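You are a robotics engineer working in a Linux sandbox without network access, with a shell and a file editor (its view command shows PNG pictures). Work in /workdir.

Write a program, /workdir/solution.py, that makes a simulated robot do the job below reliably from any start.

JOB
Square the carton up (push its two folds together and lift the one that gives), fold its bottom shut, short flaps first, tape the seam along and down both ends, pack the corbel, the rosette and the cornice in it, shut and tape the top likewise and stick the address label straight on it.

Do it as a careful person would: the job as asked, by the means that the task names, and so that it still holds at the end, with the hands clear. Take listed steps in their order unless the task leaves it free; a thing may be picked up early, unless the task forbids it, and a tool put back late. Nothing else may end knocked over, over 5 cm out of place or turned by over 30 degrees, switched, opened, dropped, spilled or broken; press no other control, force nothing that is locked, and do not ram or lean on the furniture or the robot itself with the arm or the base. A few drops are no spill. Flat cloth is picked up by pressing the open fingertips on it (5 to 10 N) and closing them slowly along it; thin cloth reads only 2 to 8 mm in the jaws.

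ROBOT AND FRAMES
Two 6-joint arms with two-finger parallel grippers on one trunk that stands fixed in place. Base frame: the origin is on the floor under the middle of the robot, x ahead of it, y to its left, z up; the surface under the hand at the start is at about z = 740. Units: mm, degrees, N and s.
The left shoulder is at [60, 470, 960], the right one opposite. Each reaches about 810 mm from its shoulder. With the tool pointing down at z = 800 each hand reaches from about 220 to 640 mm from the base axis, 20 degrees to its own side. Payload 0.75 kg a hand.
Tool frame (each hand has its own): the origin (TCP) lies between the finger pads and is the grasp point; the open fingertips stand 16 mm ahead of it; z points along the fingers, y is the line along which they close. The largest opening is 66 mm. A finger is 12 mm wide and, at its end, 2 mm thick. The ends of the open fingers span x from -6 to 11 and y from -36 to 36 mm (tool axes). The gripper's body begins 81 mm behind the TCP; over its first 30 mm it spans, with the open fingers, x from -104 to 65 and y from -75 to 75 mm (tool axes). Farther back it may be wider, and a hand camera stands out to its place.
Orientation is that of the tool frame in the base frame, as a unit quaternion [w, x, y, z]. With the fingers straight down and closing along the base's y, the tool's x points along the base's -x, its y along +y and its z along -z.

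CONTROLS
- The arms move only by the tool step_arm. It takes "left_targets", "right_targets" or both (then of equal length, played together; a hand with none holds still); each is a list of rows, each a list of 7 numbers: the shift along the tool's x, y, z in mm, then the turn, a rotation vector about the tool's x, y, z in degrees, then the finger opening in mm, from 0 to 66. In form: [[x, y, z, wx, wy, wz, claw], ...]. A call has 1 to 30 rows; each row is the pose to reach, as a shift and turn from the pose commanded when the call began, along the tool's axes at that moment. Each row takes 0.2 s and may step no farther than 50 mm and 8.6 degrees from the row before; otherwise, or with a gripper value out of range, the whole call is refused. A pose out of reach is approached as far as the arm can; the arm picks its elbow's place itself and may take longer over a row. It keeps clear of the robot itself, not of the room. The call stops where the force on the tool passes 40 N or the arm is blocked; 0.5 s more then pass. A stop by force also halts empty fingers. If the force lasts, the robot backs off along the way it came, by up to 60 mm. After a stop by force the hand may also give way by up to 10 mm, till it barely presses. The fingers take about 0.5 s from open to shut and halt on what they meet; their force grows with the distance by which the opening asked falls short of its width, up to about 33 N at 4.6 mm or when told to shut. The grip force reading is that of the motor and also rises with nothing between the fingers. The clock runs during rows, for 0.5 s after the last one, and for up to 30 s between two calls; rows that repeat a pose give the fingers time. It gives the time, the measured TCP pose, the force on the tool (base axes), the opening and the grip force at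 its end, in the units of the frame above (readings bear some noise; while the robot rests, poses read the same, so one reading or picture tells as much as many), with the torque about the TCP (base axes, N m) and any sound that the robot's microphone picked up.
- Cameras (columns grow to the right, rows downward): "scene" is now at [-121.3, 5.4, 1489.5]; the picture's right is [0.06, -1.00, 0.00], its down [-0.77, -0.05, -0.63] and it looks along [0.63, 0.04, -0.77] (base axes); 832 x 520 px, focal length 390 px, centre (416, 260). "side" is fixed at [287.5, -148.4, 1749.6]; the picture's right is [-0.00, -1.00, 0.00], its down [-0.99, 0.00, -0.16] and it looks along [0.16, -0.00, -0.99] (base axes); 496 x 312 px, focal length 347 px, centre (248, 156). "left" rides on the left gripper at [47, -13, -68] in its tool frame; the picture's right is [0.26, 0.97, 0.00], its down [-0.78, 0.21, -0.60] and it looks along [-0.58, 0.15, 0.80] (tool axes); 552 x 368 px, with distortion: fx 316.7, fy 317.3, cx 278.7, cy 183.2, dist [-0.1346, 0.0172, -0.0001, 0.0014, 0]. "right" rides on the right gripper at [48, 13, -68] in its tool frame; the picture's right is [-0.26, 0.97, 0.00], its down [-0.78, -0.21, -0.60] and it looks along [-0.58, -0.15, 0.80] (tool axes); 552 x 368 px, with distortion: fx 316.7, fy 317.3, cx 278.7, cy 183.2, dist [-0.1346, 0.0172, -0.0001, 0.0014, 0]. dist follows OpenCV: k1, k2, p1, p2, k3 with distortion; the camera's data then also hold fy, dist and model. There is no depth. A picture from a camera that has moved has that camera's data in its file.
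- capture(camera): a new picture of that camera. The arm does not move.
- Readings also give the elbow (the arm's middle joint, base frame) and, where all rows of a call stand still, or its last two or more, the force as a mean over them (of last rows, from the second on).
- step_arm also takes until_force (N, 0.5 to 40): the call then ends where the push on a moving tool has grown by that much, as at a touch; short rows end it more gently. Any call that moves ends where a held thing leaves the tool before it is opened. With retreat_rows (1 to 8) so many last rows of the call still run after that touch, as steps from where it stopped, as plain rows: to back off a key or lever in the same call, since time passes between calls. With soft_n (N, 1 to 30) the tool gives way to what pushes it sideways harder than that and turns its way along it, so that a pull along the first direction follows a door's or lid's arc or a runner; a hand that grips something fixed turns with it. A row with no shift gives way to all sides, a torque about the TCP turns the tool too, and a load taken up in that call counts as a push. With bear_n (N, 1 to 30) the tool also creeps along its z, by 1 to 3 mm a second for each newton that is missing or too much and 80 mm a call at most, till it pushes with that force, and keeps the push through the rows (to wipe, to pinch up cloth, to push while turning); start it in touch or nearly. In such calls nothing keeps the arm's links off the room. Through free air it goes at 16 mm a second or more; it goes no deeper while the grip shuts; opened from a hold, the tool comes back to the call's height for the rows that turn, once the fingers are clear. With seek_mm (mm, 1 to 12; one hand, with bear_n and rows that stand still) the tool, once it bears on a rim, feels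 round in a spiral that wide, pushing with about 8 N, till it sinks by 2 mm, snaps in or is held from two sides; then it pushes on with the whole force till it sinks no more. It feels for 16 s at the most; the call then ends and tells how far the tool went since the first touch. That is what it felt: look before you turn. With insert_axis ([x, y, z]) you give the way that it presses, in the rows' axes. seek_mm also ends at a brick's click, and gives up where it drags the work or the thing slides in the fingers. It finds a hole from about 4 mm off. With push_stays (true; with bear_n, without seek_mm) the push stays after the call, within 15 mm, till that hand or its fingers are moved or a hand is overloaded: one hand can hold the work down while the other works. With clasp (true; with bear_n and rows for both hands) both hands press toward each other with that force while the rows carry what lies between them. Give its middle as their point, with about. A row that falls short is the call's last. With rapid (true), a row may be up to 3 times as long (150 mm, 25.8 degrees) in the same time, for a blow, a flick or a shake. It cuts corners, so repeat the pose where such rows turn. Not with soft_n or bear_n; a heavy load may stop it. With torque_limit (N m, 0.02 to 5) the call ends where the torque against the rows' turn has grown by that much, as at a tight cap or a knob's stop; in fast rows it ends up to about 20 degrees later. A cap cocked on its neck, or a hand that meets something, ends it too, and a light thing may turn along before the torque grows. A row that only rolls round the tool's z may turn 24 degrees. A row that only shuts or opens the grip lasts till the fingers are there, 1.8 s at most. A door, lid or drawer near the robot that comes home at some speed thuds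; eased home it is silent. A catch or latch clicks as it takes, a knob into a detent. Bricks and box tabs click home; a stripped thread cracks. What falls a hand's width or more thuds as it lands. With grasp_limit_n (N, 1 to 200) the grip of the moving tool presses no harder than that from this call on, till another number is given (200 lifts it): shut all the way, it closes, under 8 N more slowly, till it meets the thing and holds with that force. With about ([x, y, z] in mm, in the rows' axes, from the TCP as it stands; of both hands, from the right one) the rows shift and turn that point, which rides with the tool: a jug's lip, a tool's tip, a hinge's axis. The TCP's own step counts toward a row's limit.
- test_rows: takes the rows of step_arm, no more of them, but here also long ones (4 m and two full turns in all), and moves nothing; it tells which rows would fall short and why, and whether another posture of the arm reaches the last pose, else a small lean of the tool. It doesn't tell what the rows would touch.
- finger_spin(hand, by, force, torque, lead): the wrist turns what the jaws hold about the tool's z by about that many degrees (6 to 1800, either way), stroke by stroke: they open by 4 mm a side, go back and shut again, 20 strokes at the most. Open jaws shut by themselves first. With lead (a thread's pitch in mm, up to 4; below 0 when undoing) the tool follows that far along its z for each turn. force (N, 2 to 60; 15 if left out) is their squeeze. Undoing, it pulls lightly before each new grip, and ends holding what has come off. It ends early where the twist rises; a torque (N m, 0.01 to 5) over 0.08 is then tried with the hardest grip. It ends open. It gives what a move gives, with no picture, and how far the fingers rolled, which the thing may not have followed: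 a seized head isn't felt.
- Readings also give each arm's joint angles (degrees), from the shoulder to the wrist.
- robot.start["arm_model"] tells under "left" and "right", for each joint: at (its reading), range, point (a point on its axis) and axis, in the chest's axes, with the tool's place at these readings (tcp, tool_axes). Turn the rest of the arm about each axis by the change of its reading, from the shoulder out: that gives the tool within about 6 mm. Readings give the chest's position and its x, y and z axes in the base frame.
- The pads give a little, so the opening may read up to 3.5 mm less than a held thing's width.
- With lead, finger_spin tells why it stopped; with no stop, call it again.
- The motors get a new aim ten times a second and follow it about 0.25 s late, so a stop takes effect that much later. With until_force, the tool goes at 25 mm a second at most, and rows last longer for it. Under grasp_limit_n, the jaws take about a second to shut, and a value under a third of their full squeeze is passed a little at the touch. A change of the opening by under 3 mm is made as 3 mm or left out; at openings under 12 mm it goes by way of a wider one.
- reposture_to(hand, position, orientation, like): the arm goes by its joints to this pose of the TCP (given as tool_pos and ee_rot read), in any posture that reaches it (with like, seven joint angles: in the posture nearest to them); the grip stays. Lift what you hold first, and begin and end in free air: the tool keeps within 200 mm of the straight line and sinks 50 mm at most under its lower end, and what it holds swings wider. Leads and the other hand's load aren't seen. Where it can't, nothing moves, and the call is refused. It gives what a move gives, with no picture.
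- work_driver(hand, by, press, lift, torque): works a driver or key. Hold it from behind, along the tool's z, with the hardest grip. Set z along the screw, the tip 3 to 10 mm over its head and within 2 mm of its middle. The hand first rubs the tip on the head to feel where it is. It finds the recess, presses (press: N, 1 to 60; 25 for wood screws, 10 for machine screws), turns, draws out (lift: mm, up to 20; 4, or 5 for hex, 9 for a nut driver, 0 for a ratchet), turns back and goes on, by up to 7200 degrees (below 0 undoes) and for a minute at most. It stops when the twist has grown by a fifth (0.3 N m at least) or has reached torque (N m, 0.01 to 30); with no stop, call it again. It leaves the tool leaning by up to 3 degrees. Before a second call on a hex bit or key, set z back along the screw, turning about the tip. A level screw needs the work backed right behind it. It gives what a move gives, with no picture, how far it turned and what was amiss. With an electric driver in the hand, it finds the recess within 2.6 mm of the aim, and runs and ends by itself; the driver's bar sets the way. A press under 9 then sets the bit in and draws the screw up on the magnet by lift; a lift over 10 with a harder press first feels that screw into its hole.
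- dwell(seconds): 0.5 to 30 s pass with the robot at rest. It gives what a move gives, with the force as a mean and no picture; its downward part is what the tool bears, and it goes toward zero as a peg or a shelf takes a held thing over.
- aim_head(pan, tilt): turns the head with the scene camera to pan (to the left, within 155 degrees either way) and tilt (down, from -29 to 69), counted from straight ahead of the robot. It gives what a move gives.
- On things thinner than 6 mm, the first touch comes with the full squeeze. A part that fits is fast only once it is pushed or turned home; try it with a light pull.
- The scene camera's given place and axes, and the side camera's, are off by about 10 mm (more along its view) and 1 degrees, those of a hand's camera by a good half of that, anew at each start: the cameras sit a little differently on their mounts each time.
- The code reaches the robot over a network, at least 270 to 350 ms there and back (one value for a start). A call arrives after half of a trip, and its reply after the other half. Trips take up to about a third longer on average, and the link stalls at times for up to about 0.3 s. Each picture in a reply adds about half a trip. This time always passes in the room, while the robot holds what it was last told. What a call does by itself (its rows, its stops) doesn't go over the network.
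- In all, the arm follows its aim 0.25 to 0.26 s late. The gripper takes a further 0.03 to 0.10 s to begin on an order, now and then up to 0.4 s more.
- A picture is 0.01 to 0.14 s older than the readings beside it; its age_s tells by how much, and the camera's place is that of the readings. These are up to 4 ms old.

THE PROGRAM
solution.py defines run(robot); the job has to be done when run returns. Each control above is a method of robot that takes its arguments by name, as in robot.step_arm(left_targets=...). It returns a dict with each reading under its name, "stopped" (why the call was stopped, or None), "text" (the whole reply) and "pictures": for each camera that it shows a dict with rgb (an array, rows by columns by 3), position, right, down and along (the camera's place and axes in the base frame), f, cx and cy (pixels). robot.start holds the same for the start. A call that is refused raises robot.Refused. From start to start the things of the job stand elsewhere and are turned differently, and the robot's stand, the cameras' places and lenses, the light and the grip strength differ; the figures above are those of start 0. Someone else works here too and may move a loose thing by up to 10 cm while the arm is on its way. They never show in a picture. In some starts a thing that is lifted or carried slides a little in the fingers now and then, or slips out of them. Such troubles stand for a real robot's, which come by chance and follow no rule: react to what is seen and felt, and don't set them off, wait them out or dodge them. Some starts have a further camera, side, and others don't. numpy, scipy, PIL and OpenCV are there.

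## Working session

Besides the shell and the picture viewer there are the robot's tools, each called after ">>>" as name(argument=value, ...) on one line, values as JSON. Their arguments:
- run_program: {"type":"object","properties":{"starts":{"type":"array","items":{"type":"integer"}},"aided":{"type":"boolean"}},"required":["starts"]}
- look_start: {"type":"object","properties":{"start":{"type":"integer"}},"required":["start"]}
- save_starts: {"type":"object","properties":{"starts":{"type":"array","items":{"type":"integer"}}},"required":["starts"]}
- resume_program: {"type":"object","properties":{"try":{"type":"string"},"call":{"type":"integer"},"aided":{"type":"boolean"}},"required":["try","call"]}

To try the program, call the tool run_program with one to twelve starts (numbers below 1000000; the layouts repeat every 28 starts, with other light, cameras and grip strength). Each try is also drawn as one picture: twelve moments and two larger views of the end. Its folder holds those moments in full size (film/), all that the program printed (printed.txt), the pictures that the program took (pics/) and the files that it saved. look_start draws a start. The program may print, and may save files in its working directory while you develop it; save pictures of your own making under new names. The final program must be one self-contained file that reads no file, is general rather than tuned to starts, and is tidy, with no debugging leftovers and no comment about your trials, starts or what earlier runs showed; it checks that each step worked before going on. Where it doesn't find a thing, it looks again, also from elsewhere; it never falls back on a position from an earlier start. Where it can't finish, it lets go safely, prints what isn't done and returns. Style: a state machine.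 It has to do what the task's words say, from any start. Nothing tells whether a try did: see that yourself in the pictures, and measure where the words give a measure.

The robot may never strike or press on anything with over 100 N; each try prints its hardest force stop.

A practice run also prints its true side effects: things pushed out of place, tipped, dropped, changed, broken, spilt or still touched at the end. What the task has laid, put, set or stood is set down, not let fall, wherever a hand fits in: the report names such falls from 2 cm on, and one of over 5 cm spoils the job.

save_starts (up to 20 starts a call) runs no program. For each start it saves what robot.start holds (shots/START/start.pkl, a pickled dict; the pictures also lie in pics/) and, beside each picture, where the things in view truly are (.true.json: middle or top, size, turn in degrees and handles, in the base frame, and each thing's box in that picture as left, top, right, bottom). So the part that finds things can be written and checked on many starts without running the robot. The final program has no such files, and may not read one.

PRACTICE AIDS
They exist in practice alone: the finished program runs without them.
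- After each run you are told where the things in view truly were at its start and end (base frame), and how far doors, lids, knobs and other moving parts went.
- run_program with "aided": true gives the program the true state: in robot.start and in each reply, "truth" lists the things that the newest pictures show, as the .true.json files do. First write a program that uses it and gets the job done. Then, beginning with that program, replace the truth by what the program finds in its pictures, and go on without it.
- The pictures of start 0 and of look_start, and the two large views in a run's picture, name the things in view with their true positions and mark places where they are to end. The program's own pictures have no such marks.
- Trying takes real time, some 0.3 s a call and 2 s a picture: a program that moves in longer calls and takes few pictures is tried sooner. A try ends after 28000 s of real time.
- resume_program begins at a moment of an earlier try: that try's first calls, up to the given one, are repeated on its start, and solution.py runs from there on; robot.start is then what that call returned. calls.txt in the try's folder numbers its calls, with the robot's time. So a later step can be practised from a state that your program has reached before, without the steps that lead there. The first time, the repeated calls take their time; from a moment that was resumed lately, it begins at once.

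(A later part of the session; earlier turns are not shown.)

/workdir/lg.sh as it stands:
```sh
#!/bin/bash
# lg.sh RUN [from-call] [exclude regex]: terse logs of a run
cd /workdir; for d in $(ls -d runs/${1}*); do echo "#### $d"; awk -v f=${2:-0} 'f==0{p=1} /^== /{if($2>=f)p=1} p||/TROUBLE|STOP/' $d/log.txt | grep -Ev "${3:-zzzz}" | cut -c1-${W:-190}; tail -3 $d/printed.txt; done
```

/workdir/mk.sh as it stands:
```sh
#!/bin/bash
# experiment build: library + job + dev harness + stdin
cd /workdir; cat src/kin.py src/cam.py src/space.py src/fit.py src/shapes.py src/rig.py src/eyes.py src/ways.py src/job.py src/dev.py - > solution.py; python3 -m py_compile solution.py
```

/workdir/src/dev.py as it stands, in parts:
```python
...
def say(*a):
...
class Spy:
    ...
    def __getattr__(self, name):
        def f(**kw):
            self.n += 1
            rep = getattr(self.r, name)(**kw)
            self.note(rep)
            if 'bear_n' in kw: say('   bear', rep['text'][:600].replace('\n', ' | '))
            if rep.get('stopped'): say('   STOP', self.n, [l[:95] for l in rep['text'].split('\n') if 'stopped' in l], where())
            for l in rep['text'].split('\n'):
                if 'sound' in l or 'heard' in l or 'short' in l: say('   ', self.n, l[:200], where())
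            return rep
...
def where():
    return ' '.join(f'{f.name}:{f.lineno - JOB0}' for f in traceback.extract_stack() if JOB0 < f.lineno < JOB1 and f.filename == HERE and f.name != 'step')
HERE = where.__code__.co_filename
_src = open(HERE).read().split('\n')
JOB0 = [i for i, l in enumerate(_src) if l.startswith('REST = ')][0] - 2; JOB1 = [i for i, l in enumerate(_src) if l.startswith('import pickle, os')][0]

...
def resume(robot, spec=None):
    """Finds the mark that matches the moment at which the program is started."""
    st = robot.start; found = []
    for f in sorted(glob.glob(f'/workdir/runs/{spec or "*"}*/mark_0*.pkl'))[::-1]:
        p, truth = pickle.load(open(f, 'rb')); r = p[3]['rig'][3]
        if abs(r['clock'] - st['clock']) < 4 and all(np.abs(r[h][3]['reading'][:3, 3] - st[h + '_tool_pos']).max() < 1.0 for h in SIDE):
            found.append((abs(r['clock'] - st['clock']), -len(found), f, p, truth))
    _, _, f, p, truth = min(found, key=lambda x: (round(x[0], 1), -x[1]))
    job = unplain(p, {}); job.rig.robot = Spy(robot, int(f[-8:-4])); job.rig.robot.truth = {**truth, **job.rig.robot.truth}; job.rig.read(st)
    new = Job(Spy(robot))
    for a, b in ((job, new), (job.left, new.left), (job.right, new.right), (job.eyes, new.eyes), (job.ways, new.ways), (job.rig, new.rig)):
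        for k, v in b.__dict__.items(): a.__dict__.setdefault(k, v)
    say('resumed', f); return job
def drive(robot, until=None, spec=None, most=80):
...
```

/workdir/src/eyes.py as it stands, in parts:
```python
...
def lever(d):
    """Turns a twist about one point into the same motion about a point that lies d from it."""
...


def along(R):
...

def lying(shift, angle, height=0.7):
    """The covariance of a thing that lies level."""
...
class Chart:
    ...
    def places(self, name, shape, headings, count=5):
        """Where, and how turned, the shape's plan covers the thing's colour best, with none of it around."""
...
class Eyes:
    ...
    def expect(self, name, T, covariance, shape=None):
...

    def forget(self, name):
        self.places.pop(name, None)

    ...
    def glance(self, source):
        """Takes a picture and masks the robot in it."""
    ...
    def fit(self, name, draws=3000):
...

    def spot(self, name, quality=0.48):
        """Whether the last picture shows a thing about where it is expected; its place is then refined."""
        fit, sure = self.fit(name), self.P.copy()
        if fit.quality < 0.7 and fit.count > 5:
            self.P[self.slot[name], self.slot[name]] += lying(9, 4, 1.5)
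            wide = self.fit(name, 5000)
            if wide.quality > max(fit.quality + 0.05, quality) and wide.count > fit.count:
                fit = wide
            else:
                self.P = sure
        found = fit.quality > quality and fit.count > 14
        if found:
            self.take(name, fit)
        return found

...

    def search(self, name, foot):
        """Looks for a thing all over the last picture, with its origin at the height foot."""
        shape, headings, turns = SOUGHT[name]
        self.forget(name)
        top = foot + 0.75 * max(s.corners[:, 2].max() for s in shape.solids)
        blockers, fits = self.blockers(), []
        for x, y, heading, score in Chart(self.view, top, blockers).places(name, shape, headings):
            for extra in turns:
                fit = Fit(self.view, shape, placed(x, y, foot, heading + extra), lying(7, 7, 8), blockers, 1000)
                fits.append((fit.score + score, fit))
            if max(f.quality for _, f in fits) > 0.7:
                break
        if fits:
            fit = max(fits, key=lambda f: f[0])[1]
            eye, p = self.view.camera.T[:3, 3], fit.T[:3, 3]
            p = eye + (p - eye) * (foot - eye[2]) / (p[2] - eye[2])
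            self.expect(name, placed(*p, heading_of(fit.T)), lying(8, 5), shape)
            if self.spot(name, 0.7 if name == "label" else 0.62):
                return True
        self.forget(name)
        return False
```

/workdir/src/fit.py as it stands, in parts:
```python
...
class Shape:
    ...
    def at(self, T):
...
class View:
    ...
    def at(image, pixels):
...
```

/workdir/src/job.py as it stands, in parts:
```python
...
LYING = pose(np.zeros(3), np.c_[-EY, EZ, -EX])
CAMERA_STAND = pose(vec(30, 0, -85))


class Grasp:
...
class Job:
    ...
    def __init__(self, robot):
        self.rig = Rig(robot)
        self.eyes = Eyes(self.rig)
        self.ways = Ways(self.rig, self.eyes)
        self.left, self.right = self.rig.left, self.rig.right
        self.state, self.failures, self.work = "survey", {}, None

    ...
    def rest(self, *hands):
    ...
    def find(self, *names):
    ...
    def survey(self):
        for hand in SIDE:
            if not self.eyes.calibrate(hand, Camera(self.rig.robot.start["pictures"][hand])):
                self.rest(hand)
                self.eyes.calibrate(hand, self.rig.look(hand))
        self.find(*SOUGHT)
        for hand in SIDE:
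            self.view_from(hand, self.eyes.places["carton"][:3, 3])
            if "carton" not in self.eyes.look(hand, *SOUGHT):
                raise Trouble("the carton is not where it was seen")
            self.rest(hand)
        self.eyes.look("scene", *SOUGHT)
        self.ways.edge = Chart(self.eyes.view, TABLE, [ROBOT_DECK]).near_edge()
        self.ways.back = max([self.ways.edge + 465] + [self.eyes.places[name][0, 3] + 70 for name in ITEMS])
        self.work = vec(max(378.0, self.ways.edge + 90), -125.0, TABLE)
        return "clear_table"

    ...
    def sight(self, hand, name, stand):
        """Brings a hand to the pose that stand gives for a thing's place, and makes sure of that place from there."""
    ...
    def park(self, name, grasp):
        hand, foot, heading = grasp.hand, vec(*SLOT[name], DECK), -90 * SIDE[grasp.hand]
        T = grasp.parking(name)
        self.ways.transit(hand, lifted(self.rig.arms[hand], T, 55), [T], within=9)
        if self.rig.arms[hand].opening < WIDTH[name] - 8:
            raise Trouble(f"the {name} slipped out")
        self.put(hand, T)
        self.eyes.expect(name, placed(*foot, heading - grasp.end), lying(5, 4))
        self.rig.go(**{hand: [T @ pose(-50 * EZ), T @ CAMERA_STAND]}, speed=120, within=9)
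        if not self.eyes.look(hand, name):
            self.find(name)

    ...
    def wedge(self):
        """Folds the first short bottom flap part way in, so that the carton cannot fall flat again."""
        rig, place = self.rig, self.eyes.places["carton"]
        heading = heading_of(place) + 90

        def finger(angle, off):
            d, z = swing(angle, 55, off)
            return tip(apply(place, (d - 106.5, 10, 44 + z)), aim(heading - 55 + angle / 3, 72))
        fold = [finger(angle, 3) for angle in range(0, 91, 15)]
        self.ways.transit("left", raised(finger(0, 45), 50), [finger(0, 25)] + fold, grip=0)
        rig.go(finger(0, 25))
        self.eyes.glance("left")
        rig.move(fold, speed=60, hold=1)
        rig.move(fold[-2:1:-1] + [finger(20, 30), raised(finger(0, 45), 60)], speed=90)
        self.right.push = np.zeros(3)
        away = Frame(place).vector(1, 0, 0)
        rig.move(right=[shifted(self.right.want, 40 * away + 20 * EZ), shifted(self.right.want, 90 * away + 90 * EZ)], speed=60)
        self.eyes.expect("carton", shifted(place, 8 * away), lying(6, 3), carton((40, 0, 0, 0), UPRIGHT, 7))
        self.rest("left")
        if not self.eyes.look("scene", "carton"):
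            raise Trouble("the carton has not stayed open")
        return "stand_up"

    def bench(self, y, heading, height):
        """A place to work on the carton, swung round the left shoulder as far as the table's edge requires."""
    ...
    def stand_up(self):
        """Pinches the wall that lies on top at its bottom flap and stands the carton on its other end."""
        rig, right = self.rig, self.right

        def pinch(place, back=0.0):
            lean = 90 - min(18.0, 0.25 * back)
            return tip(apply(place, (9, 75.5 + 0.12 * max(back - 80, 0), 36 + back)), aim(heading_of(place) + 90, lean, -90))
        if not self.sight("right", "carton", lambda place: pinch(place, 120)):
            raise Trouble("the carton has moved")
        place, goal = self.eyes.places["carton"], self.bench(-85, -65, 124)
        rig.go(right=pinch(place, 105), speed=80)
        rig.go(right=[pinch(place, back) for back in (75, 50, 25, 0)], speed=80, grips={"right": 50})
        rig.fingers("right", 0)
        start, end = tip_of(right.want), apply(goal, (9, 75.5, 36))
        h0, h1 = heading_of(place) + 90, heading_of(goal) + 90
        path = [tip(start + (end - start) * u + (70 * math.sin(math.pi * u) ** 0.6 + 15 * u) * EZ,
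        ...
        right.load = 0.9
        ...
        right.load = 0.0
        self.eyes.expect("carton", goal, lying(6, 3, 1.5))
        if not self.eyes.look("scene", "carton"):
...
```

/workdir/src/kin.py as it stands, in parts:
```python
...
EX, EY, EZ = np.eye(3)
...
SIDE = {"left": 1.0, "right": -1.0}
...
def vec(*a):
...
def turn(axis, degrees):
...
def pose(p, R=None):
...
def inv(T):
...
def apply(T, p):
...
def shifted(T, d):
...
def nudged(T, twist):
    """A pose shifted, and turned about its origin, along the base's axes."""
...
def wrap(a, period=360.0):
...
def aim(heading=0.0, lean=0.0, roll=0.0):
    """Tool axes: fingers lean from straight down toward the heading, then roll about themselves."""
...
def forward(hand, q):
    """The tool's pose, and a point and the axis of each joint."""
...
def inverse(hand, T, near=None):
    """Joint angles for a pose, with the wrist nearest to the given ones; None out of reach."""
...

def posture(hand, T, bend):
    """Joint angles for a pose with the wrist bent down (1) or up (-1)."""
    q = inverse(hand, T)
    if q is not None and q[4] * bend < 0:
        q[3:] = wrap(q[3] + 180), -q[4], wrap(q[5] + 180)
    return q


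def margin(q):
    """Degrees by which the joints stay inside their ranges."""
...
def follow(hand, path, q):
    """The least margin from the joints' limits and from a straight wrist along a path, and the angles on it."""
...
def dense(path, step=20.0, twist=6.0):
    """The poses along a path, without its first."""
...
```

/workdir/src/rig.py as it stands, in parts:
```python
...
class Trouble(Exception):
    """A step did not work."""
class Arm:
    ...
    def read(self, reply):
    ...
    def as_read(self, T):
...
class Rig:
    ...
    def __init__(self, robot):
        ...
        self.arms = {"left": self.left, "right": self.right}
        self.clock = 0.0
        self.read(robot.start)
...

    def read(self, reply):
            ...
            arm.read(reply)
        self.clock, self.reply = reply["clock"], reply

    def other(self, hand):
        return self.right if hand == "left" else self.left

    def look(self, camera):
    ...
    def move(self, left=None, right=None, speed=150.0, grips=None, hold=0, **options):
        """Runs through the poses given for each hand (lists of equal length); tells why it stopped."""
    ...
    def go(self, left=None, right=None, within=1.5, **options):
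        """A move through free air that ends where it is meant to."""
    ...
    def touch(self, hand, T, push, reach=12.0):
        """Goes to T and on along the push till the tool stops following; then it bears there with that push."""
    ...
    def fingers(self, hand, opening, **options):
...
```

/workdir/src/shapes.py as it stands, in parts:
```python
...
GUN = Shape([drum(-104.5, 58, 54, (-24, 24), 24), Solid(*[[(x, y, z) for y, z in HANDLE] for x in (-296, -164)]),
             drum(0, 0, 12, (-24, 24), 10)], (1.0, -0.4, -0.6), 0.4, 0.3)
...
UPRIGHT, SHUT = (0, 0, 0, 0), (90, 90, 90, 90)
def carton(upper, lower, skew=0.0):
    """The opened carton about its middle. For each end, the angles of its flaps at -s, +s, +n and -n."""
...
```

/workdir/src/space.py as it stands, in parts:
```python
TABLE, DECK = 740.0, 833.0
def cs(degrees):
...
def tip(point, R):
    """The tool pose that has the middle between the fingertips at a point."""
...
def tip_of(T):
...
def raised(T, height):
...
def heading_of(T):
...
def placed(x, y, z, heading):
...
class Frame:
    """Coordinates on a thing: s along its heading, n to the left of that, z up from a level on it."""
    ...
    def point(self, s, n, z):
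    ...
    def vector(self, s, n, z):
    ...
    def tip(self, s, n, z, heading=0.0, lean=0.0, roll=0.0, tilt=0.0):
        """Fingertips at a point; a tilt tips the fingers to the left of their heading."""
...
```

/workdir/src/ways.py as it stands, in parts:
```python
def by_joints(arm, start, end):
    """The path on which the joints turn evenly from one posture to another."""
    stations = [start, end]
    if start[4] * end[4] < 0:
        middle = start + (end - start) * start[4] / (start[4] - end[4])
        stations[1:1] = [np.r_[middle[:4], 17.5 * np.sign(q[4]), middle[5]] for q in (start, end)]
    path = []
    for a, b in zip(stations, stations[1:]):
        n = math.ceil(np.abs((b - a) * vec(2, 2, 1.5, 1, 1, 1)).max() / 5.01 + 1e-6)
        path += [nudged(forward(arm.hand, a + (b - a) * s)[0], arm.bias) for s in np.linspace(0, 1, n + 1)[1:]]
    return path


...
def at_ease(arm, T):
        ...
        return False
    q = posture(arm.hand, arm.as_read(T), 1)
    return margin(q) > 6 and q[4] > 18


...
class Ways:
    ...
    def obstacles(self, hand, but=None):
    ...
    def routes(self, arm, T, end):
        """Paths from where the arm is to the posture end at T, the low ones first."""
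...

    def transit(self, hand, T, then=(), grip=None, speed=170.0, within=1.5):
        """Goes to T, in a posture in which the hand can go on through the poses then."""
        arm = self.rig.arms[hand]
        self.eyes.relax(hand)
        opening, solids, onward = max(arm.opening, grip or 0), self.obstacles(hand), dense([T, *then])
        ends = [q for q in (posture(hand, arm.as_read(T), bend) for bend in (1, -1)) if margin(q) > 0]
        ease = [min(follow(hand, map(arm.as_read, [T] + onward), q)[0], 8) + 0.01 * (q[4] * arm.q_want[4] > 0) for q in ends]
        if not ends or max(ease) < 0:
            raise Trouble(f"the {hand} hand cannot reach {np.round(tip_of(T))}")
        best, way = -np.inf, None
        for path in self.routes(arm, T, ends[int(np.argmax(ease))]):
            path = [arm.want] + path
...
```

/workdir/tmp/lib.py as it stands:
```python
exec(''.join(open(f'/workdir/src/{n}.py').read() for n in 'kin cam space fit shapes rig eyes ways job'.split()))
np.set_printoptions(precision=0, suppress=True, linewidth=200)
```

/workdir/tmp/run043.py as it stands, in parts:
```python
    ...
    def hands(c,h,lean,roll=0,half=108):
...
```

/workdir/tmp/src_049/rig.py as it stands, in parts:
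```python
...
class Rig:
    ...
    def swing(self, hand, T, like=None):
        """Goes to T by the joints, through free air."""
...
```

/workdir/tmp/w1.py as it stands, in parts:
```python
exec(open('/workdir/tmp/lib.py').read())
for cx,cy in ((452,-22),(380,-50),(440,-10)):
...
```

```bash
cd /workdir && python3 - <<'E'
import re
def sub(f,a,b,c=1):
    s=open(f).read(); assert s.count(a)>=1,(f,a); open(f,'w').write(s.replace(a,b) if c==0 else s.replace(a,b,c))
# one wrist branch only
sub('src/ways.py','''    stations = [start, end]
    if start[4] * end[4] < 0:
        middle = start + (end - start) * start[4] / (start[4] - end[4])
        stations[1:1] = [np.r_[middle[:4], 17.5 * np.sign(q[4]), middle[5]] for q in (start, end)]
    path = []
    for a, b in zip(stations, stations[1:]):
        n = math.ceil(np.abs((b - a) * vec(2, 2, 1.5, 1, 1, 1)).max() / 5.01 + 1e-6)
        path += [nudged(forward(arm.hand, a + (b - a) * s)[0], arm.bias) for s in np.linspace(0, 1, n + 1)[1:]]
    return path
''','''    n = math.ceil(np.abs((end - start) * vec(2, 2, 1.5, 1, 1, 1)).max() / 5.01 + 1e-6)
    return [nudged(forward(arm.hand, start + (end - start) * s)[0], arm.bias) for s in np.linspace(0, 1, n + 1)[1:]]
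''')
sub('src/ways.py','''    def transit(self, hand, T, then=(), grip=None, speed=170.0, within=1.5):
        """Goes to T, in a posture in which the hand can go on through the poses then."""
''','''    def transit(self, hand, T, grip=None, speed=170.0, within=1.5):
        """Goes to T on the lowest way that is free."""
''')
sub('src/ways.py','''        opening, solids, onward = max(arm.opening, grip or 0), self.obstacles(hand), dense([T, *then])
        ends = [q for q in (posture(hand, arm.as_read(T), bend) for bend in (1, -1)) if margin(q) > 0]
        ease = [min(follow(hand, map(arm.as_read, [T] + onward), q)[0], 8) + 0.01 * (q[4] * arm.q_want[4] > 0) for q in ends]
        if not ends or max(ease) < 0:
''','''        opening, solids, end = max(arm.opening, grip or 0), self.obstacles(hand), posture(hand, arm.as_read(T))
        if margin(end) < 0:
''')
sub('src/ways.py','self.routes(arm, T, ends[int(np.argmax(ease))])','self.routes(arm, T, end)')
sub('src/ways.py','posture(arm.hand, arm.as_read(T), 1)','posture(arm.hand, arm.as_read(T))')
sub('src/kin.py','''def posture(hand, T, bend):
    """Joint angles for a pose with the wrist bent down (1) or up (-1)."""
    q = inverse(hand, T)
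    if q is not None and q[4] * bend < 0:''','''def posture(hand, T):
    """Joint angles for a pose; the wrist is always bent the same way, so that it never passes through straight."""
    q = inverse(hand, T)
    if q is not None and q[4] < 0:''')
sub('src/job.py','aim(heading - 55 + angle / 3, 72)','aim(heading - 25 + angle / 7, 72)')
sub('src/job.py','self.ways.transit("left", raised(finger(0, 45), 50), [finger(0, 25)] + fold, grip=0)','self.ways.transit("left", raised(finger(0, 45), 50), grip=0)')
sub('src/job.py','T, 55), [T], within=9)','T, 55), within=9)')
sub('src/job.py','''        self.work = vec(max(378.0, self.ways.edge + 90), -125.0, TABLE)
''','')
sub('src/job.py','self.state, self.failures, self.work = "survey", {}, None','self.state, self.failures = "survey", {}')
sub('src/job.py','self.eyes.expect("carton", goal, lying(6, 3, 1.5))','self.eyes.expect("carton", goal, lying(6, 3))')
# sounds
sub('src/rig.py','''        self.clock, self.reply = reply["clock"], reply
''','''        self.clock, self.reply = reply["clock"], reply
        self.sounds += [word for line in reply.get("text", "").splitlines() if line.startswith("heard:")
                        for word in line[6:].replace(",", " ").split()]
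''')
sub('src/rig.py','self.clock = 0.0','self.clock, self.reply, self.sounds = 0.0, None, []')
sub('src/dev.py','''            if 'bear_n' in kw: say('   bear', rep['text'][:600].replace('\\n', ' | '))''','''            if 'bear_n' in kw: say('   bear', rep['text'].split('left joints allow')[-1][-330:].replace('\\n', ' | '))''')
sub('src/dev.py',"JOB0 = [i for i, l in enumerate(_src) if l.startswith('REST = ')][0] - 2;","JOB0 = [i for i, l in enumerate(_src) if l.startswith('REST = ')][0];")
sub('src/dev.py','f.lineno - JOB0','f.lineno',0)
sub('mk.sh','src/job.py src/dev.py','src/job.py src/job2.py src/job3.py src/dev.py')
sub('tmp/lib.py','ways job','ways job job2 job3')
E
cat > src/job2.py <<'E'

    # Folding an end shut

    def rim(self):
        """Coordinates on the carton, from the level of its upper hinges."""
        return Frame(self.eyes.places["carton"], 48)

    def see_carton(self, source, upper=None, lower=None, doubt=(3, 2)):
        """Makes sure that the carton stands about where it was left, and with its flaps as they are meant to be."""
        eyes = self.eyes
        if upper:
            eyes.shapes["carton"] = carton(upper, lower)
        eyes.loosen("carton", lying(*doubt, 0.1))
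        if not eyes.look(source, "carton"):
            raise Trouble("the carton is not as it should be")

    def swing_carton(self, goal, by):
        """Lifts the carton a little by the wall that the right hand pinches, turns it and sets it down at goal."""
        rig, start = self.rig, Frame(self.eyes.places["carton"]).T
        hold, by = inv(start) @ self.right.want, by + wrap(heading_of(goal) - heading_of(start) - by)
        path = [placed(*(start[:3, 3] + u * (goal - start)[:3, 3] * (1, 1, 0)), heading_of(start) + u * by) @ hold
                for u in np.linspace(0, 1, math.ceil(abs(by) / 7) + 2)]
        self.right.push = np.zeros(3)
        rig.go(right=[raised(T, 13) for T in path], speed=120, within=3)
        rig.touch("right", raised(path[-1], 2), (0, 0, -1.5))
        self.eyes.expect("carton", goal, lying(5, 3))

    def crease(self, n, squaring):
        """Folds the near short flap in with the left hand and nips it against its wall, so that it stays shut."""
        rig, left, right = self.rig, self.left, self.right

        def straddle(inward, z):
            return self.rim().tip(inward - 105, n, z, 0, 15, 90)

        def folding(angle, radius, off):
            inward, z = swing(angle, radius, off)
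            return straddle(inward - 34, z - 13)
        self.ways.transit("left", folding(0, 90, 55), grip=66, within=4)
        self.see_carton("left")
        rig.go(folding(0, 50, 28))
        for angles in ((15, 30, 45), (60, 75, 90)):
            c, s = cs(angles[-1])
            left.push, right.push = 2.5 * self.rim().vector(c, 0, -s), self.rim().vector(-squaring, 0, 0)
            rig.move([folding(angle, 46, 3) for angle in angles], right.want, speed=60)
        left.push, right.push = -2 * EZ, np.zeros(3)
        rig.move(straddle(9, -35), right.want, speed=50)
        rig.fingers("left", 16)
        return [straddle(9, -35), straddle(9, 15), straddle(-50, 60), straddle(-75, 70)]

    def let_go(self, hand, way, opening=66):
        self.rig.arms[hand].push = np.zeros(3)
        self.rig.fingers(hand, opening)
        self.rig.move(**{hand: way}, speed=100)

    def crease_first(self):
        self.let_go("left", self.crease(-25, 2))
        self.swing_carton(self.bench(-85, -65, 124), -180)
        self.see_carton("scene", (0, 90, 0, 0), UPRIGHT)
        return "crease_second"

    def crease_second(self):
        self.let_go("left", self.crease(15, 1))
        self.swing_carton(self.bench(-125, -41, 124), 0)
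        self.see_carton("scene", (90, 90, 0, 0), UPRIGHT)
        return "fold_bottom"

    def fold_far_flap(self, start=0):
        """Folds the farther long flap down with the left hand, and holds it."""
        rig, left = self.rig, self.left

        def folding(angle, radius, off):
            inward, z = swing(angle, radius, off)
            return self.rim().tip(-60, 75 - inward, z, 0, 32)
        self.ways.transit("left", self.rim().tip(-150, 125, 90, 0, 32), grip=0, within=4)
        self.see_carton("left")
        rig.go(folding(start, 55, 35))
        for angles in np.split(np.arange(start, 91, 15), (-4, -2)):
            c, s = cs(angles[-2] if len(angles) > 2 else angles[-1])
            left.push = 4 * self.rim().vector(0, -c, -s)
            rig.move([folding(angle, 48, 3 + 5 * cs(angle)[0]) for angle in angles], speed=60)
        left.push = -10 * EZ
        rig.move(left.want, hold=2)

    def fold_near_flap(self, rim):
        """Folds the nearer long flap down with the right hand; the left one then takes both flaps over."""
        rig, left, right = self.rig, self.left, self.right

        def folding(angle, radius, off):
            inward, z = swing(angle, radius, off)
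            return rim.tip(60, inward - 50, z, -90, 0, -90)
        rig.move(right=folding(0, 52, 12), speed=80)
        for angles in ((15, 30), (45, 60), (75, 90)):
            c, s = cs(angles[-1])
            right.push = 2.8 * rim.vector(0, c, -s)
            rig.move(right=[folding(angle, 50, 3) for angle in angles], speed=60)
        right.push = -8 * EZ
        rig.move(right=right.want, hold=2)
        left.push = np.zeros(3)
        rig.move(self.rim().tip(-60, 15, 18, 0, 32), speed=60)
        rig.go(self.rim().tip(-60, 0, 15, 0, 32), grips={"left": 56})
        left.push = -10 * EZ
        rig.move(self.rim().tip(-60, 0, 3, 0, 32), speed=30, hold=1)
        right.push = np.zeros(3)
        rig.go(right=shifted(right.want, rim.vector(30, 0, 60)), within=9)

    def fold_bottom(self):
        self.fold_far_flap()
        rim = self.rim()
        rim.T = shifted(rim.T, rim.vector(0, apply(inv(rim.T), tip_of(self.right.at))[1] + 76.5, 0))
        self.let_go("right", rim.tip(40, -76, 50, -90, 0, -90), 50)
        self.fold_near_flap(rim)
        self.eyes.shapes["carton"] = carton(SHUT, UPRIGHT)
        self.rest("right")
        self.see_carton("scene", doubt=(5, 3))
        return "tape_bottom"

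    # Taping

    def gun_path(self, angles):
        """The tool's poses as the gun, resting on its roller, hangs down from it by these angles."""
        return [self.gun_home @ pose(vec(13, 0, -29) + turn(EY, a) @ vec(-210, 33, 18), aim(180)) for a in angles]

    def take_gun(self):
        """Picks the gun up by its handle; it swings down between the fingers till they hold it."""
        rig, right, eyes = self.rig, self.right, self.eyes
        while not self.sight("right", "gun", lambda place: raised(Frame(place).T @ GUN_GRASP, 110)):
            pass
        self.gun_home = Frame(eyes.places["gun"]).T
        rig.go(right=raised(self.gun_home @ GUN_GRASP, 35), speed=100, grips={"right": 56})
        rig.go(right=self.gun_home @ GUN_GRASP, speed=80, within=3)
        if not 17 < rig.fingers("right", 0) < 30:
            raise Trouble("the grip missed the tape gun")
        right.load, right.cargo = 3.0, apply(inv(GUN_HOLD), np.vstack([s.corners for s in GUN.solids]))
        eyes.forget("gun")
        rig.go(right=raised(right.want, 200), speed=80, within=9)

    def see_gun(self, hold, doubt, *sources):
        """How the gun sits in the right hand."""
        eyes, right = self.eyes, self.right
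        place = right.at @ inv(hold)
        spread = lever(place[:3, 3] - right.at[:3, 3]) @ along(right.at[:3, :3]) @ np.diag(doubt)
        eyes.expect("gun", place, spread @ spread.T)
        seen = [name for source in sources for name in eyes.look(source, "carton", "gun")]
        place = eyes.places["gun"]
        eyes.forget("gun")
        if "gun" not in seen:
            raise Trouble("the tape gun is not in the hand")
        return inv(place) @ right.at

    def tape(self):
        """Rolls the tape up the far end, along the seam and down the near end, and tears it off."""
        rig, left, right = self.rig, self.left, self.right

        def gun(s, z, pitch, n=0.0):
            """The roller at a point over the seam, the gun pitched from straight down toward the far end."""
            c, k = cs(pitch)
            return rim.T @ pose(vec(s, n, 3 + z), np.c_[(k, 0, -c), (c, 0, k), (0, -1, 0)]) @ hold

        def roll(push, *stations, **options):
            right.push, rig.sounds = rim.vector(*push), []
            rig.move(right=[gun(*station) for station in stations], **options)
            return rig.sounds
        self.take_gun()
        rim, hold = self.rim(), GUN_HOLD
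        self.ways.transit("right", gun(155, 30, -30), within=3)
        hold = self.see_gun(hold, (5, 5, 5, 3, 5, 3), "scene", "left")
        rim, right.point = self.rim(), inv(hold)[:3, 3]
        rig.go(right=gun(140, -35, -32))
        roll((-5, 0, 0), (121, -35, -32), speed=30, hold=2)
        roll((-5, 0, 0), (121, 22, -32), speed=40)
        roll((0, 0, 0), (103, 20, -28), speed=60)
        roll((0, 0, -6), (103, 13, -25), speed=60, hold=1)
        roll((0, 0, -6), (15, 13, -15), speed=50)
        left.push = np.zeros(3)
        rig.move(rim.tip(-60, 0, 25, 0, 32), speed=60)
        rig.go([rim.tip(-60, 50, 25, 0, 32), rim.tip(-55, 52, 18, -50, 55)], grips={"left": 0})
        left.push = -15 * EZ
        rig.move(rim.tip(-55, 52, 0, -50, 55), speed=30, hold=1)
        roll((0, 0, -6), (-90, 13, 35, 5), speed=50)
        roll((0, 0, -3), (-125, 13, 48, 5), speed=40)
        roll((0, 0, 0), (-130, -5, 56), speed=60)
        roll((10, 0, 0), (-121, -5, 56), speed=60, hold=1)
        roll((10, 0, 0), (-121, -62, 56), speed=30)
        roll((0, 0, 0), (-135, -60, 45), (-170, 10, 20), (-140, 110, 0), speed=60)
        left.push, right.point = np.zeros(3), np.zeros(3)
        rig.move(raised(left.want, 60), speed=100)
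        self.put_gun_back()

    def put_gun_back(self):
        rig, right = self.rig, self.right
        self.ways.transit("right", raised(self.gun_path([48])[0], 50), within=4)
        rig.move(right=self.gun_path((48, 40, 30, 22, 15)), speed=70)
        right.load, right.cargo = 0.0, np.zeros((0, 3))
        rig.move(right=self.gun_path((7, 0.5)), speed=50)
        rig.fingers("right", 56)
        rig.go(right=raised(right.want, 120), grips={"right": 66}, within=9)
        self.eyes.expect("gun", self.gun_home, lying(8, 4))
        if not self.eyes.look("right", "gun"):
            self.find("gun")

    def tape_bottom(self):
        self.tape()
        self.rest()
        self.see_carton("scene", doubt=(8, 4))
        return "turn_over"

    # Turning the carton over

    def turn_over(self):
        """Clasps the carton by its ends, brings it square to the robot and turns it over between the hands."""
        rig, left, right = self.rig, self.left, self.right

        def clasp(middle, heading, lean, roll=0.0, half=108.0):
            ends, half = Frame(placed(*middle, heading)), half + 5 * cs(lean)[0]
            return ends.tip(-half, 0, 0, 0, lean, roll), ends.tip(half, 0, 0, 180, lean, -roll)

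        def carry(force, *stations, **options):
            way = vec(*cs(stations[-1][1]), 0)
            left.push, right.push = force * way, -force * way
            return rig.move(*zip(*[clasp(*station) for station in stations]), **options)

        def stands():
            return self.rim().point(0, 0, -57), self.rim().heading
        for hand, T in zip(SIDE, clasp(stands()[0] + 90 * EZ, stands()[1], 35, 0, 175)):
            self.ways.transit(hand, T, grip=66, within=4)
            self.see_carton(hand)
        (start, heading), goal = stands(), vec(max(390, self.ways.edge + 90), -140, TABLE + 115)
        rig.go(*clasp(start, heading, 35, 0, 125))
        carry(5, (start, heading, 35), speed=30)
        for part in np.split(np.linspace(0, 1, 13)[1:], 3):
            carry(5, *[(start + (goal - start) * u, heading + (-90 - heading) * u, 35) for u in part], speed=60)
        carry(0, (goal, -90, 35, 0, 125))
        self.eyes.expect("carton", placed(*goal[:2], TABLE + 124, -90), lying(14, 4))
        self.see_carton("scene")
        start, heading = stands()
        rig.go(*zip(*[clasp(start + 15 * EZ, heading, lean, roll, 140) for lean, roll in
                      ((50, 0), (65, 0), (80, 0), (80, -45), (80, -90), (80, -135), (80, -180))]))
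        rig.go(*clasp(start, heading, 80, -180, 125))
        carry(8, (start, heading, 80, -180), speed=30)
        top, low = vec(goal[0] + 10, -120, 925), vec(goal[0] + 10, -120, TABLE + 59)
        carry(8, (start + 30 * EZ, heading, 80, -180), (top, -90, 90, -180), speed=80)
        carry(8, *[(top, -90, 90, roll) for roll in range(-170, 1, 10)], speed=130)
        carry(8, (top, -90, 70), (low + 15 * EZ, -90, 70), speed=80)
        carry(8, (low, -90, 70), speed=30)
        carry(0, (low + 5 * EZ, -90, 70, 0, 130), speed=60)
        rig.go(*clasp(low + 150 * EZ, -90, 60, 0, 160), within=9)
        self.eyes.expect("carton", placed(*low[:2], TABLE + 51, -90), lying(10, 4), carton(UPRIGHT, SHUT))
        self.see_carton("scene")
        return "splay"
E
: > src/job3.py
python3 - <<'E'
def sub(f,a,b,c=1):
    s=open(f).read(); assert s.count(a)>=1,(f,a); open(f,'w').write(s.replace(a,b) if c==0 else s.replace(a,b,c))
sub('/workdir/src/job.py','CAMERA_STAND = pose(vec(30, 0, -85))\n','''CAMERA_STAND = pose(vec(30, 0, -85))
GUN_GRASP, GUN_HOLD = pose(vec(-192, 32, -5), aim(180)), pose(vec(-197, 33, -11), turn(EY, -48) @ aim(180))
''')
sub('/workdir/src/job.py','self.state, self.failures = "survey", {}','self.state, self.failures, self.gun_home = "survey", {}, None')
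sub('/workdir/src/eyes.py','''    def forget(self, name):''','''    def loosen(self, name, covariance):
        self.P[self.slot[name], self.slot[name]] += covariance

    def forget(self, name):''')
sub('/workdir/src/eyes.py','self.P[self.slot[name], self.slot[name]] += lying(9, 4, 1.5)','self.loosen(name, lying(9, 4, 1.5))')
E
grep -n "v\[0\]\*c" tmp/run043.py; python3 -c "
exec(open('/workdir/tmp/lib.py').read())
print(turn(EY,30)@vec(-210,33,18), vec(-210*cs(30)[0]+18*cs(30)[1],33,210*.5+18*cs(30)[0]))"
./mk.sh <<'E'
def run(robot): drive(robot)
E
```

```text
9:        c,s=cs(d); v=vec(-210,33,18); p=vec(13,0,-29)+vec(v[0]*c+v[2]*s,v[1],-v[0]*s+v[2]*c)
[-173.   33.  121.] [-173.   33.  121.]
```

>>> resume_program(try="runs/051_start17", call=164, aided=true)

```text
start 17: the program crashed; ended at 347 s after 0 calls; force stops 0; side effects: sample carton right is still touched; cast corbel is still touched; cast rosette is still touched; cast cornice is still touched; picture: runs/052_start17/film.png
truly, at the start (base frame, mm): carton middle [397.0, -106.0, 742.0], turned -80.0 degrees; corbel middle [592.0, 59.0, 765.0], turned -117.0 degrees; carton inside top [355.0, -113.0, 818.0], turned -80.0 degrees; rosette middle [294.0, 133.0, 751.0], turned -31.0 degrees; cornice middle [418.0, 132.0, 757.0], turned 150.0 degrees; address label middle [627.0, -389.0, 815.0], turned -93.0 degrees; carton back bottom flap middle [339.0, -269.0, 751.0], turned to 0.0 degrees (shut 90.0, open 0.0); carton back wall middle [424.0, -253.0, 751.0], turned to 178.0 degrees (shut 90.0, open 0.0); carton front bottom flap middle [312.0, -121.0, 742.0], turned to 0.0 degrees (shut 90.0, open 0.0); carton left bottom flap middle [310.0, -91.0, 748.0], turned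 to 0.0 degrees (shut 90.0, open 0.0); carton left wall middle [391.0, -76.0, 748.0], turned to 2.0 degrees (shut 90.0, open 0.0); carton back top flap middle [509.0, -238.0, 751.0], turned to 0.0 degrees (shut 90.0, open 0.0); carton front top flap middle [482.0, -90.0, 742.0], turned to 0.0 degrees (shut 90.0, open 0.0); carton left top flap middle [472.0, -61.0, 748.0], turned to 0.0 degrees (shut 90.0, open 0.0); brass wing nut middle [320.0, 228.0, 750.0], turned -90.0 degrees; red tape gun middle [404.0, -468.0, 769.0], turned 8.0 degrees
truly, at the end (base frame, mm): carton middle [449.0, -28.0, 742.0], turned -89.0 degrees; corbel middle [-7.0, -129.0, 858.0], turned 91.0 degrees; carton inside top [407.0, -29.0, 818.0], turned -89.0 degrees; rosette middle [50.0, -6.0, 844.0], turned -179.0 degrees; cornice middle [-5.0, 125.0, 850.0], turned 91.0 degrees; address label middle [627.0, -389.0, 815.0], turned -93.0 degrees; carton left wall middle [448.0, 79.0, 819.0], turned to 90.1 degrees (shut 90.0, open 0.0); carton right wall middle [451.0, -135.0, 819.0], turned to 90.1 degrees (shut 90.0, open 0.0); carton left bottom flap middle [365.0, 77.0, 819.0], turned to 0.0 degrees (shut 90.0, open 0.0); carton left top flap middle [530.0, 80.0, 819.0], turned to 0.0 degrees (shut 90.0, open 0.0); carton back wall middle [449.0, -28.0, 895.0], turned to 89.9 degrees (shut 90.0, open 0.0); carton right bottom flap middle [369.0, -136.0, 818.0], turned to 0.0 degrees (shut 90.0, open 0.0); carton right top flap middle [534.0, -134.0, 818.0], turned to -0.0 degrees (shut 90.0, open 0.0); push knob middle [475.0, 230.0, 763.0], turned -90.0 degrees; carton back bottom flap middle [363.0, -29.0, 895.0], turned to 0.0 degrees (shut 90.0, open 0.0); carton back top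 flap middle [536.0, -26.0, 896.0], turned to 0.0 degrees (shut 90.0, open 0.0)
truly, parts that move: carton back bottom flap turns from 90 (shut) to 0 (open) degrees: 0 at the start, 0 to 0 on the way, 0 at the end; carton back wall turns from 90 (shut) to 0 (open) degrees: 178 at the start, 89.9 to 178 on the way, 89.9 at the end; carton front bottom flap turns from 90 (shut) to 0 (open) degrees: 0 at the start, 0 to 0.1 on the way, 0.1 at the end; carton left bottom flap turns from 90 (shut) to 0 (open) degrees: 0 at the start, 0 to 0 on the way, 0 at the end; carton left wall turns from 90 (shut) to 0 (open) degrees: 2 at the start, 2 to 90.1 on the way, 90.1 at the end; carton back top flap turns from 90 (shut) to 0 (open) degrees: 0 at the start, 0 to 0 on the way, 0 at the end; carton front top flap turns from 90 (shut) to 0 (open) degrees: 0 at the start, 0 to 0.6 on the way, 0.6 at the end; carton left top flap turns from 90 (shut) to 0 (open) degrees: 0 at the start, 0 to 0 on the way, 0 at the end
Traceback (most recent call last):
  File "solution.py", line 1863, in run
    def run(robot): drive(robot)
                    ~~~~~^^^^^^^
  File "solution.py", line 1844, in drive
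    job = resume(robot, spec) if robot.start['clock'] > 1 else Job(Spy(robot))
          ~~~~~~^^^^^^^^^^^^^
  File "solution.py", line 1838, in resume
    job = unplain(p, {}); job.rig.robot = Spy(robot, int(f[-8:-4])); job.rig.robot.truth = {**truth, **job.rig.robot.truth}; job.rig.read(st)
                                                                                                                             ~~~~~~~~~~~~^^^^
  File "solution.py", line 684, in read
    self.sounds += [word for line in reply.get("text", "").splitlines() if line.startswith("heard:")
    ^^^^^^^^^^^
AttributeError: 'Rig' object has no attribute 'sounds'
```

```bash
cd /workdir && python3 - <<'E'
s=open('src/dev.py').read()
s=s.replace("; job.rig.read(st)\n","\n").replace("    say('resumed', f); return job","    job.rig.read(st); say('resumed', f); return job")
open('src/dev.py','w').write(s)
E
cat > tmp/sub.py <<'E'
def sub(f,a,b,c=1):
    f='/workdir/src/'+f+'.py'; s=open(f).read()
    assert s.count(a)>=1 and (c==0 or s.count(a)==1),(f,s.count(a),a)
    open(f,'w').write(s.replace(a,b))
E
./mk.sh <<'E'
def run(robot): drive(robot)
E
```

```text
(no output)
```

>>> resume_program(try="runs/051_start17", call=164, aided=true)

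```text
start 17: the program ran to its end; ended at 424 s after 35 calls; force stops 0; side effects: sample carton back is still touched; sample carton back bottom is still touched; cast corbel is still touched; cast rosette is still touched; cast cornice is still touched; picture: runs/053_start17/film.png
truly, at the start (base frame, mm): carton middle [397.0, -106.0, 742.0], turned -80.0 degrees; corbel middle [592.0, 59.0, 765.0], turned -117.0 degrees; carton inside top [355.0, -113.0, 818.0], turned -80.0 degrees; rosette middle [294.0, 133.0, 751.0], turned -31.0 degrees; cornice middle [418.0, 132.0, 757.0], turned 150.0 degrees; address label middle [627.0, -389.0, 815.0], turned -93.0 degrees; carton back bottom flap middle [339.0, -269.0, 751.0], turned to 0.0 degrees (shut 90.0, open 0.0); carton back wall middle [424.0, -253.0, 751.0], turned to 178.0 degrees (shut 90.0, open 0.0); carton front bottom flap middle [312.0, -121.0, 742.0], turned to 0.0 degrees (shut 90.0, open 0.0); carton left bottom flap middle [310.0, -91.0, 748.0], turned to 0.0 degrees (shut 90.0, open 0.0); carton left wall middle [391.0, -76.0, 748.0], turned to 2.0 degrees (shut 90.0, open 0.0); carton back top flap middle [509.0, -238.0, 751.0], turned to 0.0 degrees (shut 90.0, open 0.0); carton front top flap middle [482.0, -90.0, 742.0], turned to 0.0 degrees (shut 90.0, open 0.0); carton left top flap middle [472.0, -61.0, 748.0], turned to 0.0 degrees (shut 90.0, open 0.0); brass wing nut middle [320.0, 228.0, 750.0], turned -90.0 degrees; red tape gun middle [404.0, -468.0, 769.0], turned 8.0 degrees
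truly, at the end (base frame, mm): carton middle [308.0, -116.0, 868.0], turned -65.0 degrees; corbel middle [-6.0, -129.0, 858.0], turned 91.0 degrees; carton inside top [377.0, -84.0, 911.0], turned -65.0 degrees; rosette middle [50.0, -6.0, 844.0], turned -179.0 degrees; cornice middle [-5.0, 125.0, 850.0], turned 91.0 degrees; address label middle [627.0, -389.0, 815.0], turned -93.0 degrees; carton back bottom flap middle [455.0, -71.0, 955.0], turned to 0.0 degrees (shut 90.0, open 0.0); carton back wall middle [454.0, -69.0, 869.0], turned to 97.9 degrees (shut 90.0, open 0.0); carton left bottom flap middle [343.0, -21.0, 944.0], turned to 39.5 degrees (shut 90.0, open 0.0); carton right bottom flap middle [427.0, -191.0, 948.0], turned to 0.0 degrees (shut 90.0, open 0.0); carton right wall middle [427.0, -189.0, 866.0], turned to 82.1 degrees (shut 90.0, open 0.0); carton back top flap middle [454.0, -67.0, 783.0], turned to 0.0 degrees (shut 90.0, open 0.0); carton left wall middle [336.0, 4.0, 871.0], turned to 82.1 degrees (shut 90.0, open 0.0); carton front bottom flap middle [306.0, -119.0, 954.0], turned to -3.4 degrees (shut 90.0, open 0.0); carton right top flap middle [426.0, -187.0, 783.0], turned to -0.0 degrees (shut 90.0, open 0.0); carton left top flap middle [335.0, 6.0, 789.0], turned to 0.0 degrees (shut 90.0, open 0.0)
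truly, parts that move: carton back bottom flap turns from 90 (shut) to 0 (open) degrees: 0 at the start, 0 to 0 on the way, 0 at the end; carton back wall turns from 90 (shut) to 0 (open) degrees: 178 at the start, 89.1 to 178 on the way, 97.9 at the end; carton front bottom flap turns from 90 (shut) to 0 (open) degrees: 0 at the start, -3.4 to 0.2 on the way, -3.4 at the end; carton left bottom flap turns from 90 (shut) to 0 (open) degrees: 0 at the start, 0 to 81.2 on the way, 39.5 at the end; carton left wall turns from 90 (shut) to 0 (open) degrees: 2 at the start, 2 to 90.9 on the way, 82.1 at the end; carton back top flap turns from 90 (shut) to 0 (open) degrees: 0 at the start, 0 to 0 on the way, 0 at the end; carton front top flap turns from 90 (shut) to 0 (open) degrees: 0 at the start, 0 to 0 on the way, 0 at the end; carton left top flap turns from 90 (shut) to 0 (open) degrees: 0 at the start, 0 to 0 on the way, 0 at the end
```

```bash
cd /workdir && W=230 ./lg.sh 053
```

```text
#### runs/053_start17
resumed /workdir/runs/051_start17/mark_0164.pkl
  175 s carton ok q0.74 n142 at(451 -31 817) h-90 tw(0 -1 1 0 0 -1) err(1 6 -2) -1 c(449 -28 743) y-89.0 t1 L=83? b[40? 0 -2? 0] t[0? -0 1? 0] 
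== 176 t378 stand_up
  179 r carton ok q0.58 n95 at(446 -28 818) h-85 tw(-6 6 6 3 0 5) err(-4 9 -1) 4 c(449 -28 743) y-89.0 t1 L=83 b[40 0 -2 0] t[0 -0? 1? 0] 
  touch 194 right True at-T (0 -1 2) tip (451 -63 905) bias (0 0 -4 -2 -1 5) F (0 0 -1)
  195 s carton ok q0.68 n125 at(381 -87 864) h-66 tw(3 -2 1 1 0 -1) err(0 5 -4) -1 c(308 -116 868) y-65.0 t89 L=82 b[40 0 -3 0] t[0 -0 1? 0] 
== 196 t416 crease_first
  199 l carton NO q0.46 n21 at(381 -87 864) h-66 tw(-7 -1 6 1 0 0) err(0 5 -4) -1 c(308 -116 868) y-65.0 t90 L=82 b[40 0 -3 0] t[0 -0 1? 0] 
TROUBLE Trouble('the carton is not as it should be') crease_first:1523 crease:1506 see_carton:1482
bias scene [  1.4  -3.3 -16.5  -0.   -0.1  -0.4] left [ 0.5  0.3  3.4  0.4 -2.4 -4.1] right [-0.9 -0.1 -1.6 -1.4 -1.1  4.7] cpu 3
```

```bash
cd /workdir && Q=1 OV=1 ./v.sh '' 2 1.0
```

```text
(no output)
```

View /workdir/tmp/m1.png

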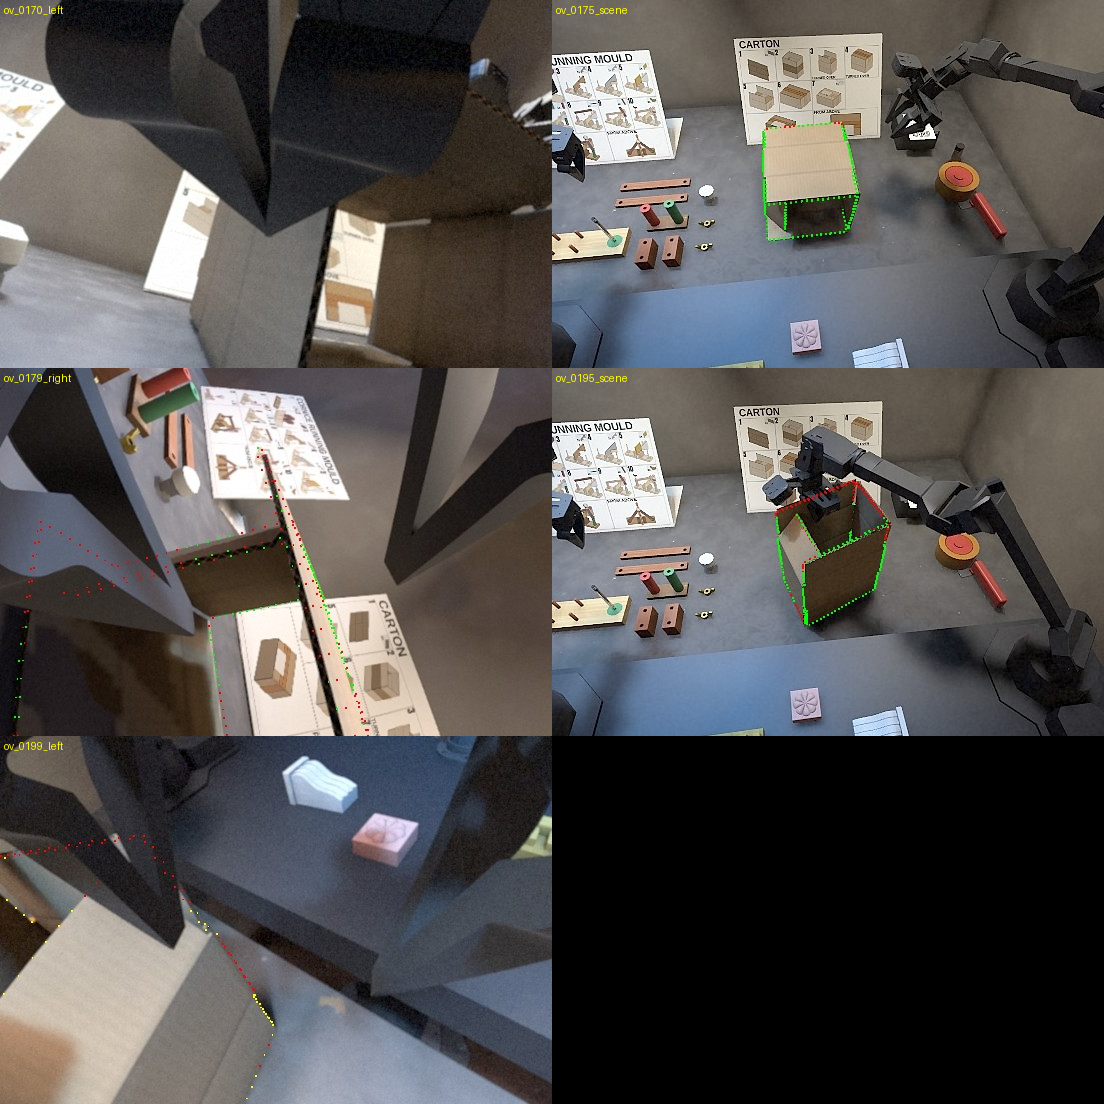

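```bash
cd /workdir && python3 - <<'E'
exec(open('tmp/sub.py').read())
sub('eyes','''    def spot(self, name, quality=0.48):''','''    def spot(self, name, quality=0.48, widely=True):''')
sub('eyes','if fit.quality < 0.7 and fit.count > 5:','if widely and fit.quality < 0.7 and fit.count > 5:')
sub('eyes','''    def search(self, name, foot):''','''    def align(self, hand, name):
        """Corrects a hand's place by a thing whose own place is known, if its camera shows enough of it."""
        self.glance(hand)
        return self.spot(name, 0.5, False)

    def search(self, name, foot):''')
sub('job2','''        self.ways.transit("left", folding(0, 90, 55), grip=66, within=4)
        self.see_carton("left")
''','''        self.ways.transit("left", folding(0, 70, 45), grip=66, within=4)
''')
sub('job2','''        self.see_carton("left")
        rig.go(folding(start''','''        self.eyes.align("left", "carton")
        rig.go(folding(start''')
sub('job2','''            self.see_carton(hand)''','''            self.eyes.align(hand, "carton")''')
sub('job2','def see_carton(self, source, upper','def see_carton(self, upper')
sub('job2','if not eyes.look(source, "carton"):','if not eyes.look("scene", "carton"):')
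sub('job2','see_carton("scene", ','see_carton(',0)
sub('job2','see_carton("scene")','see_carton()',0)
sub('job','''        if not self.sight("right", "carton", lambda place: pinch(place, 120)):
            raise Trouble("the carton has moved")
''','''        self.ways.transit("right", pinch(self.eyes.places["carton"], 120), grip=66, within=4)
        self.eyes.align("right", "carton")
''')
E
./mk.sh <<'E'
def run(robot): drive(robot)
E
```

```text
(no output)
```

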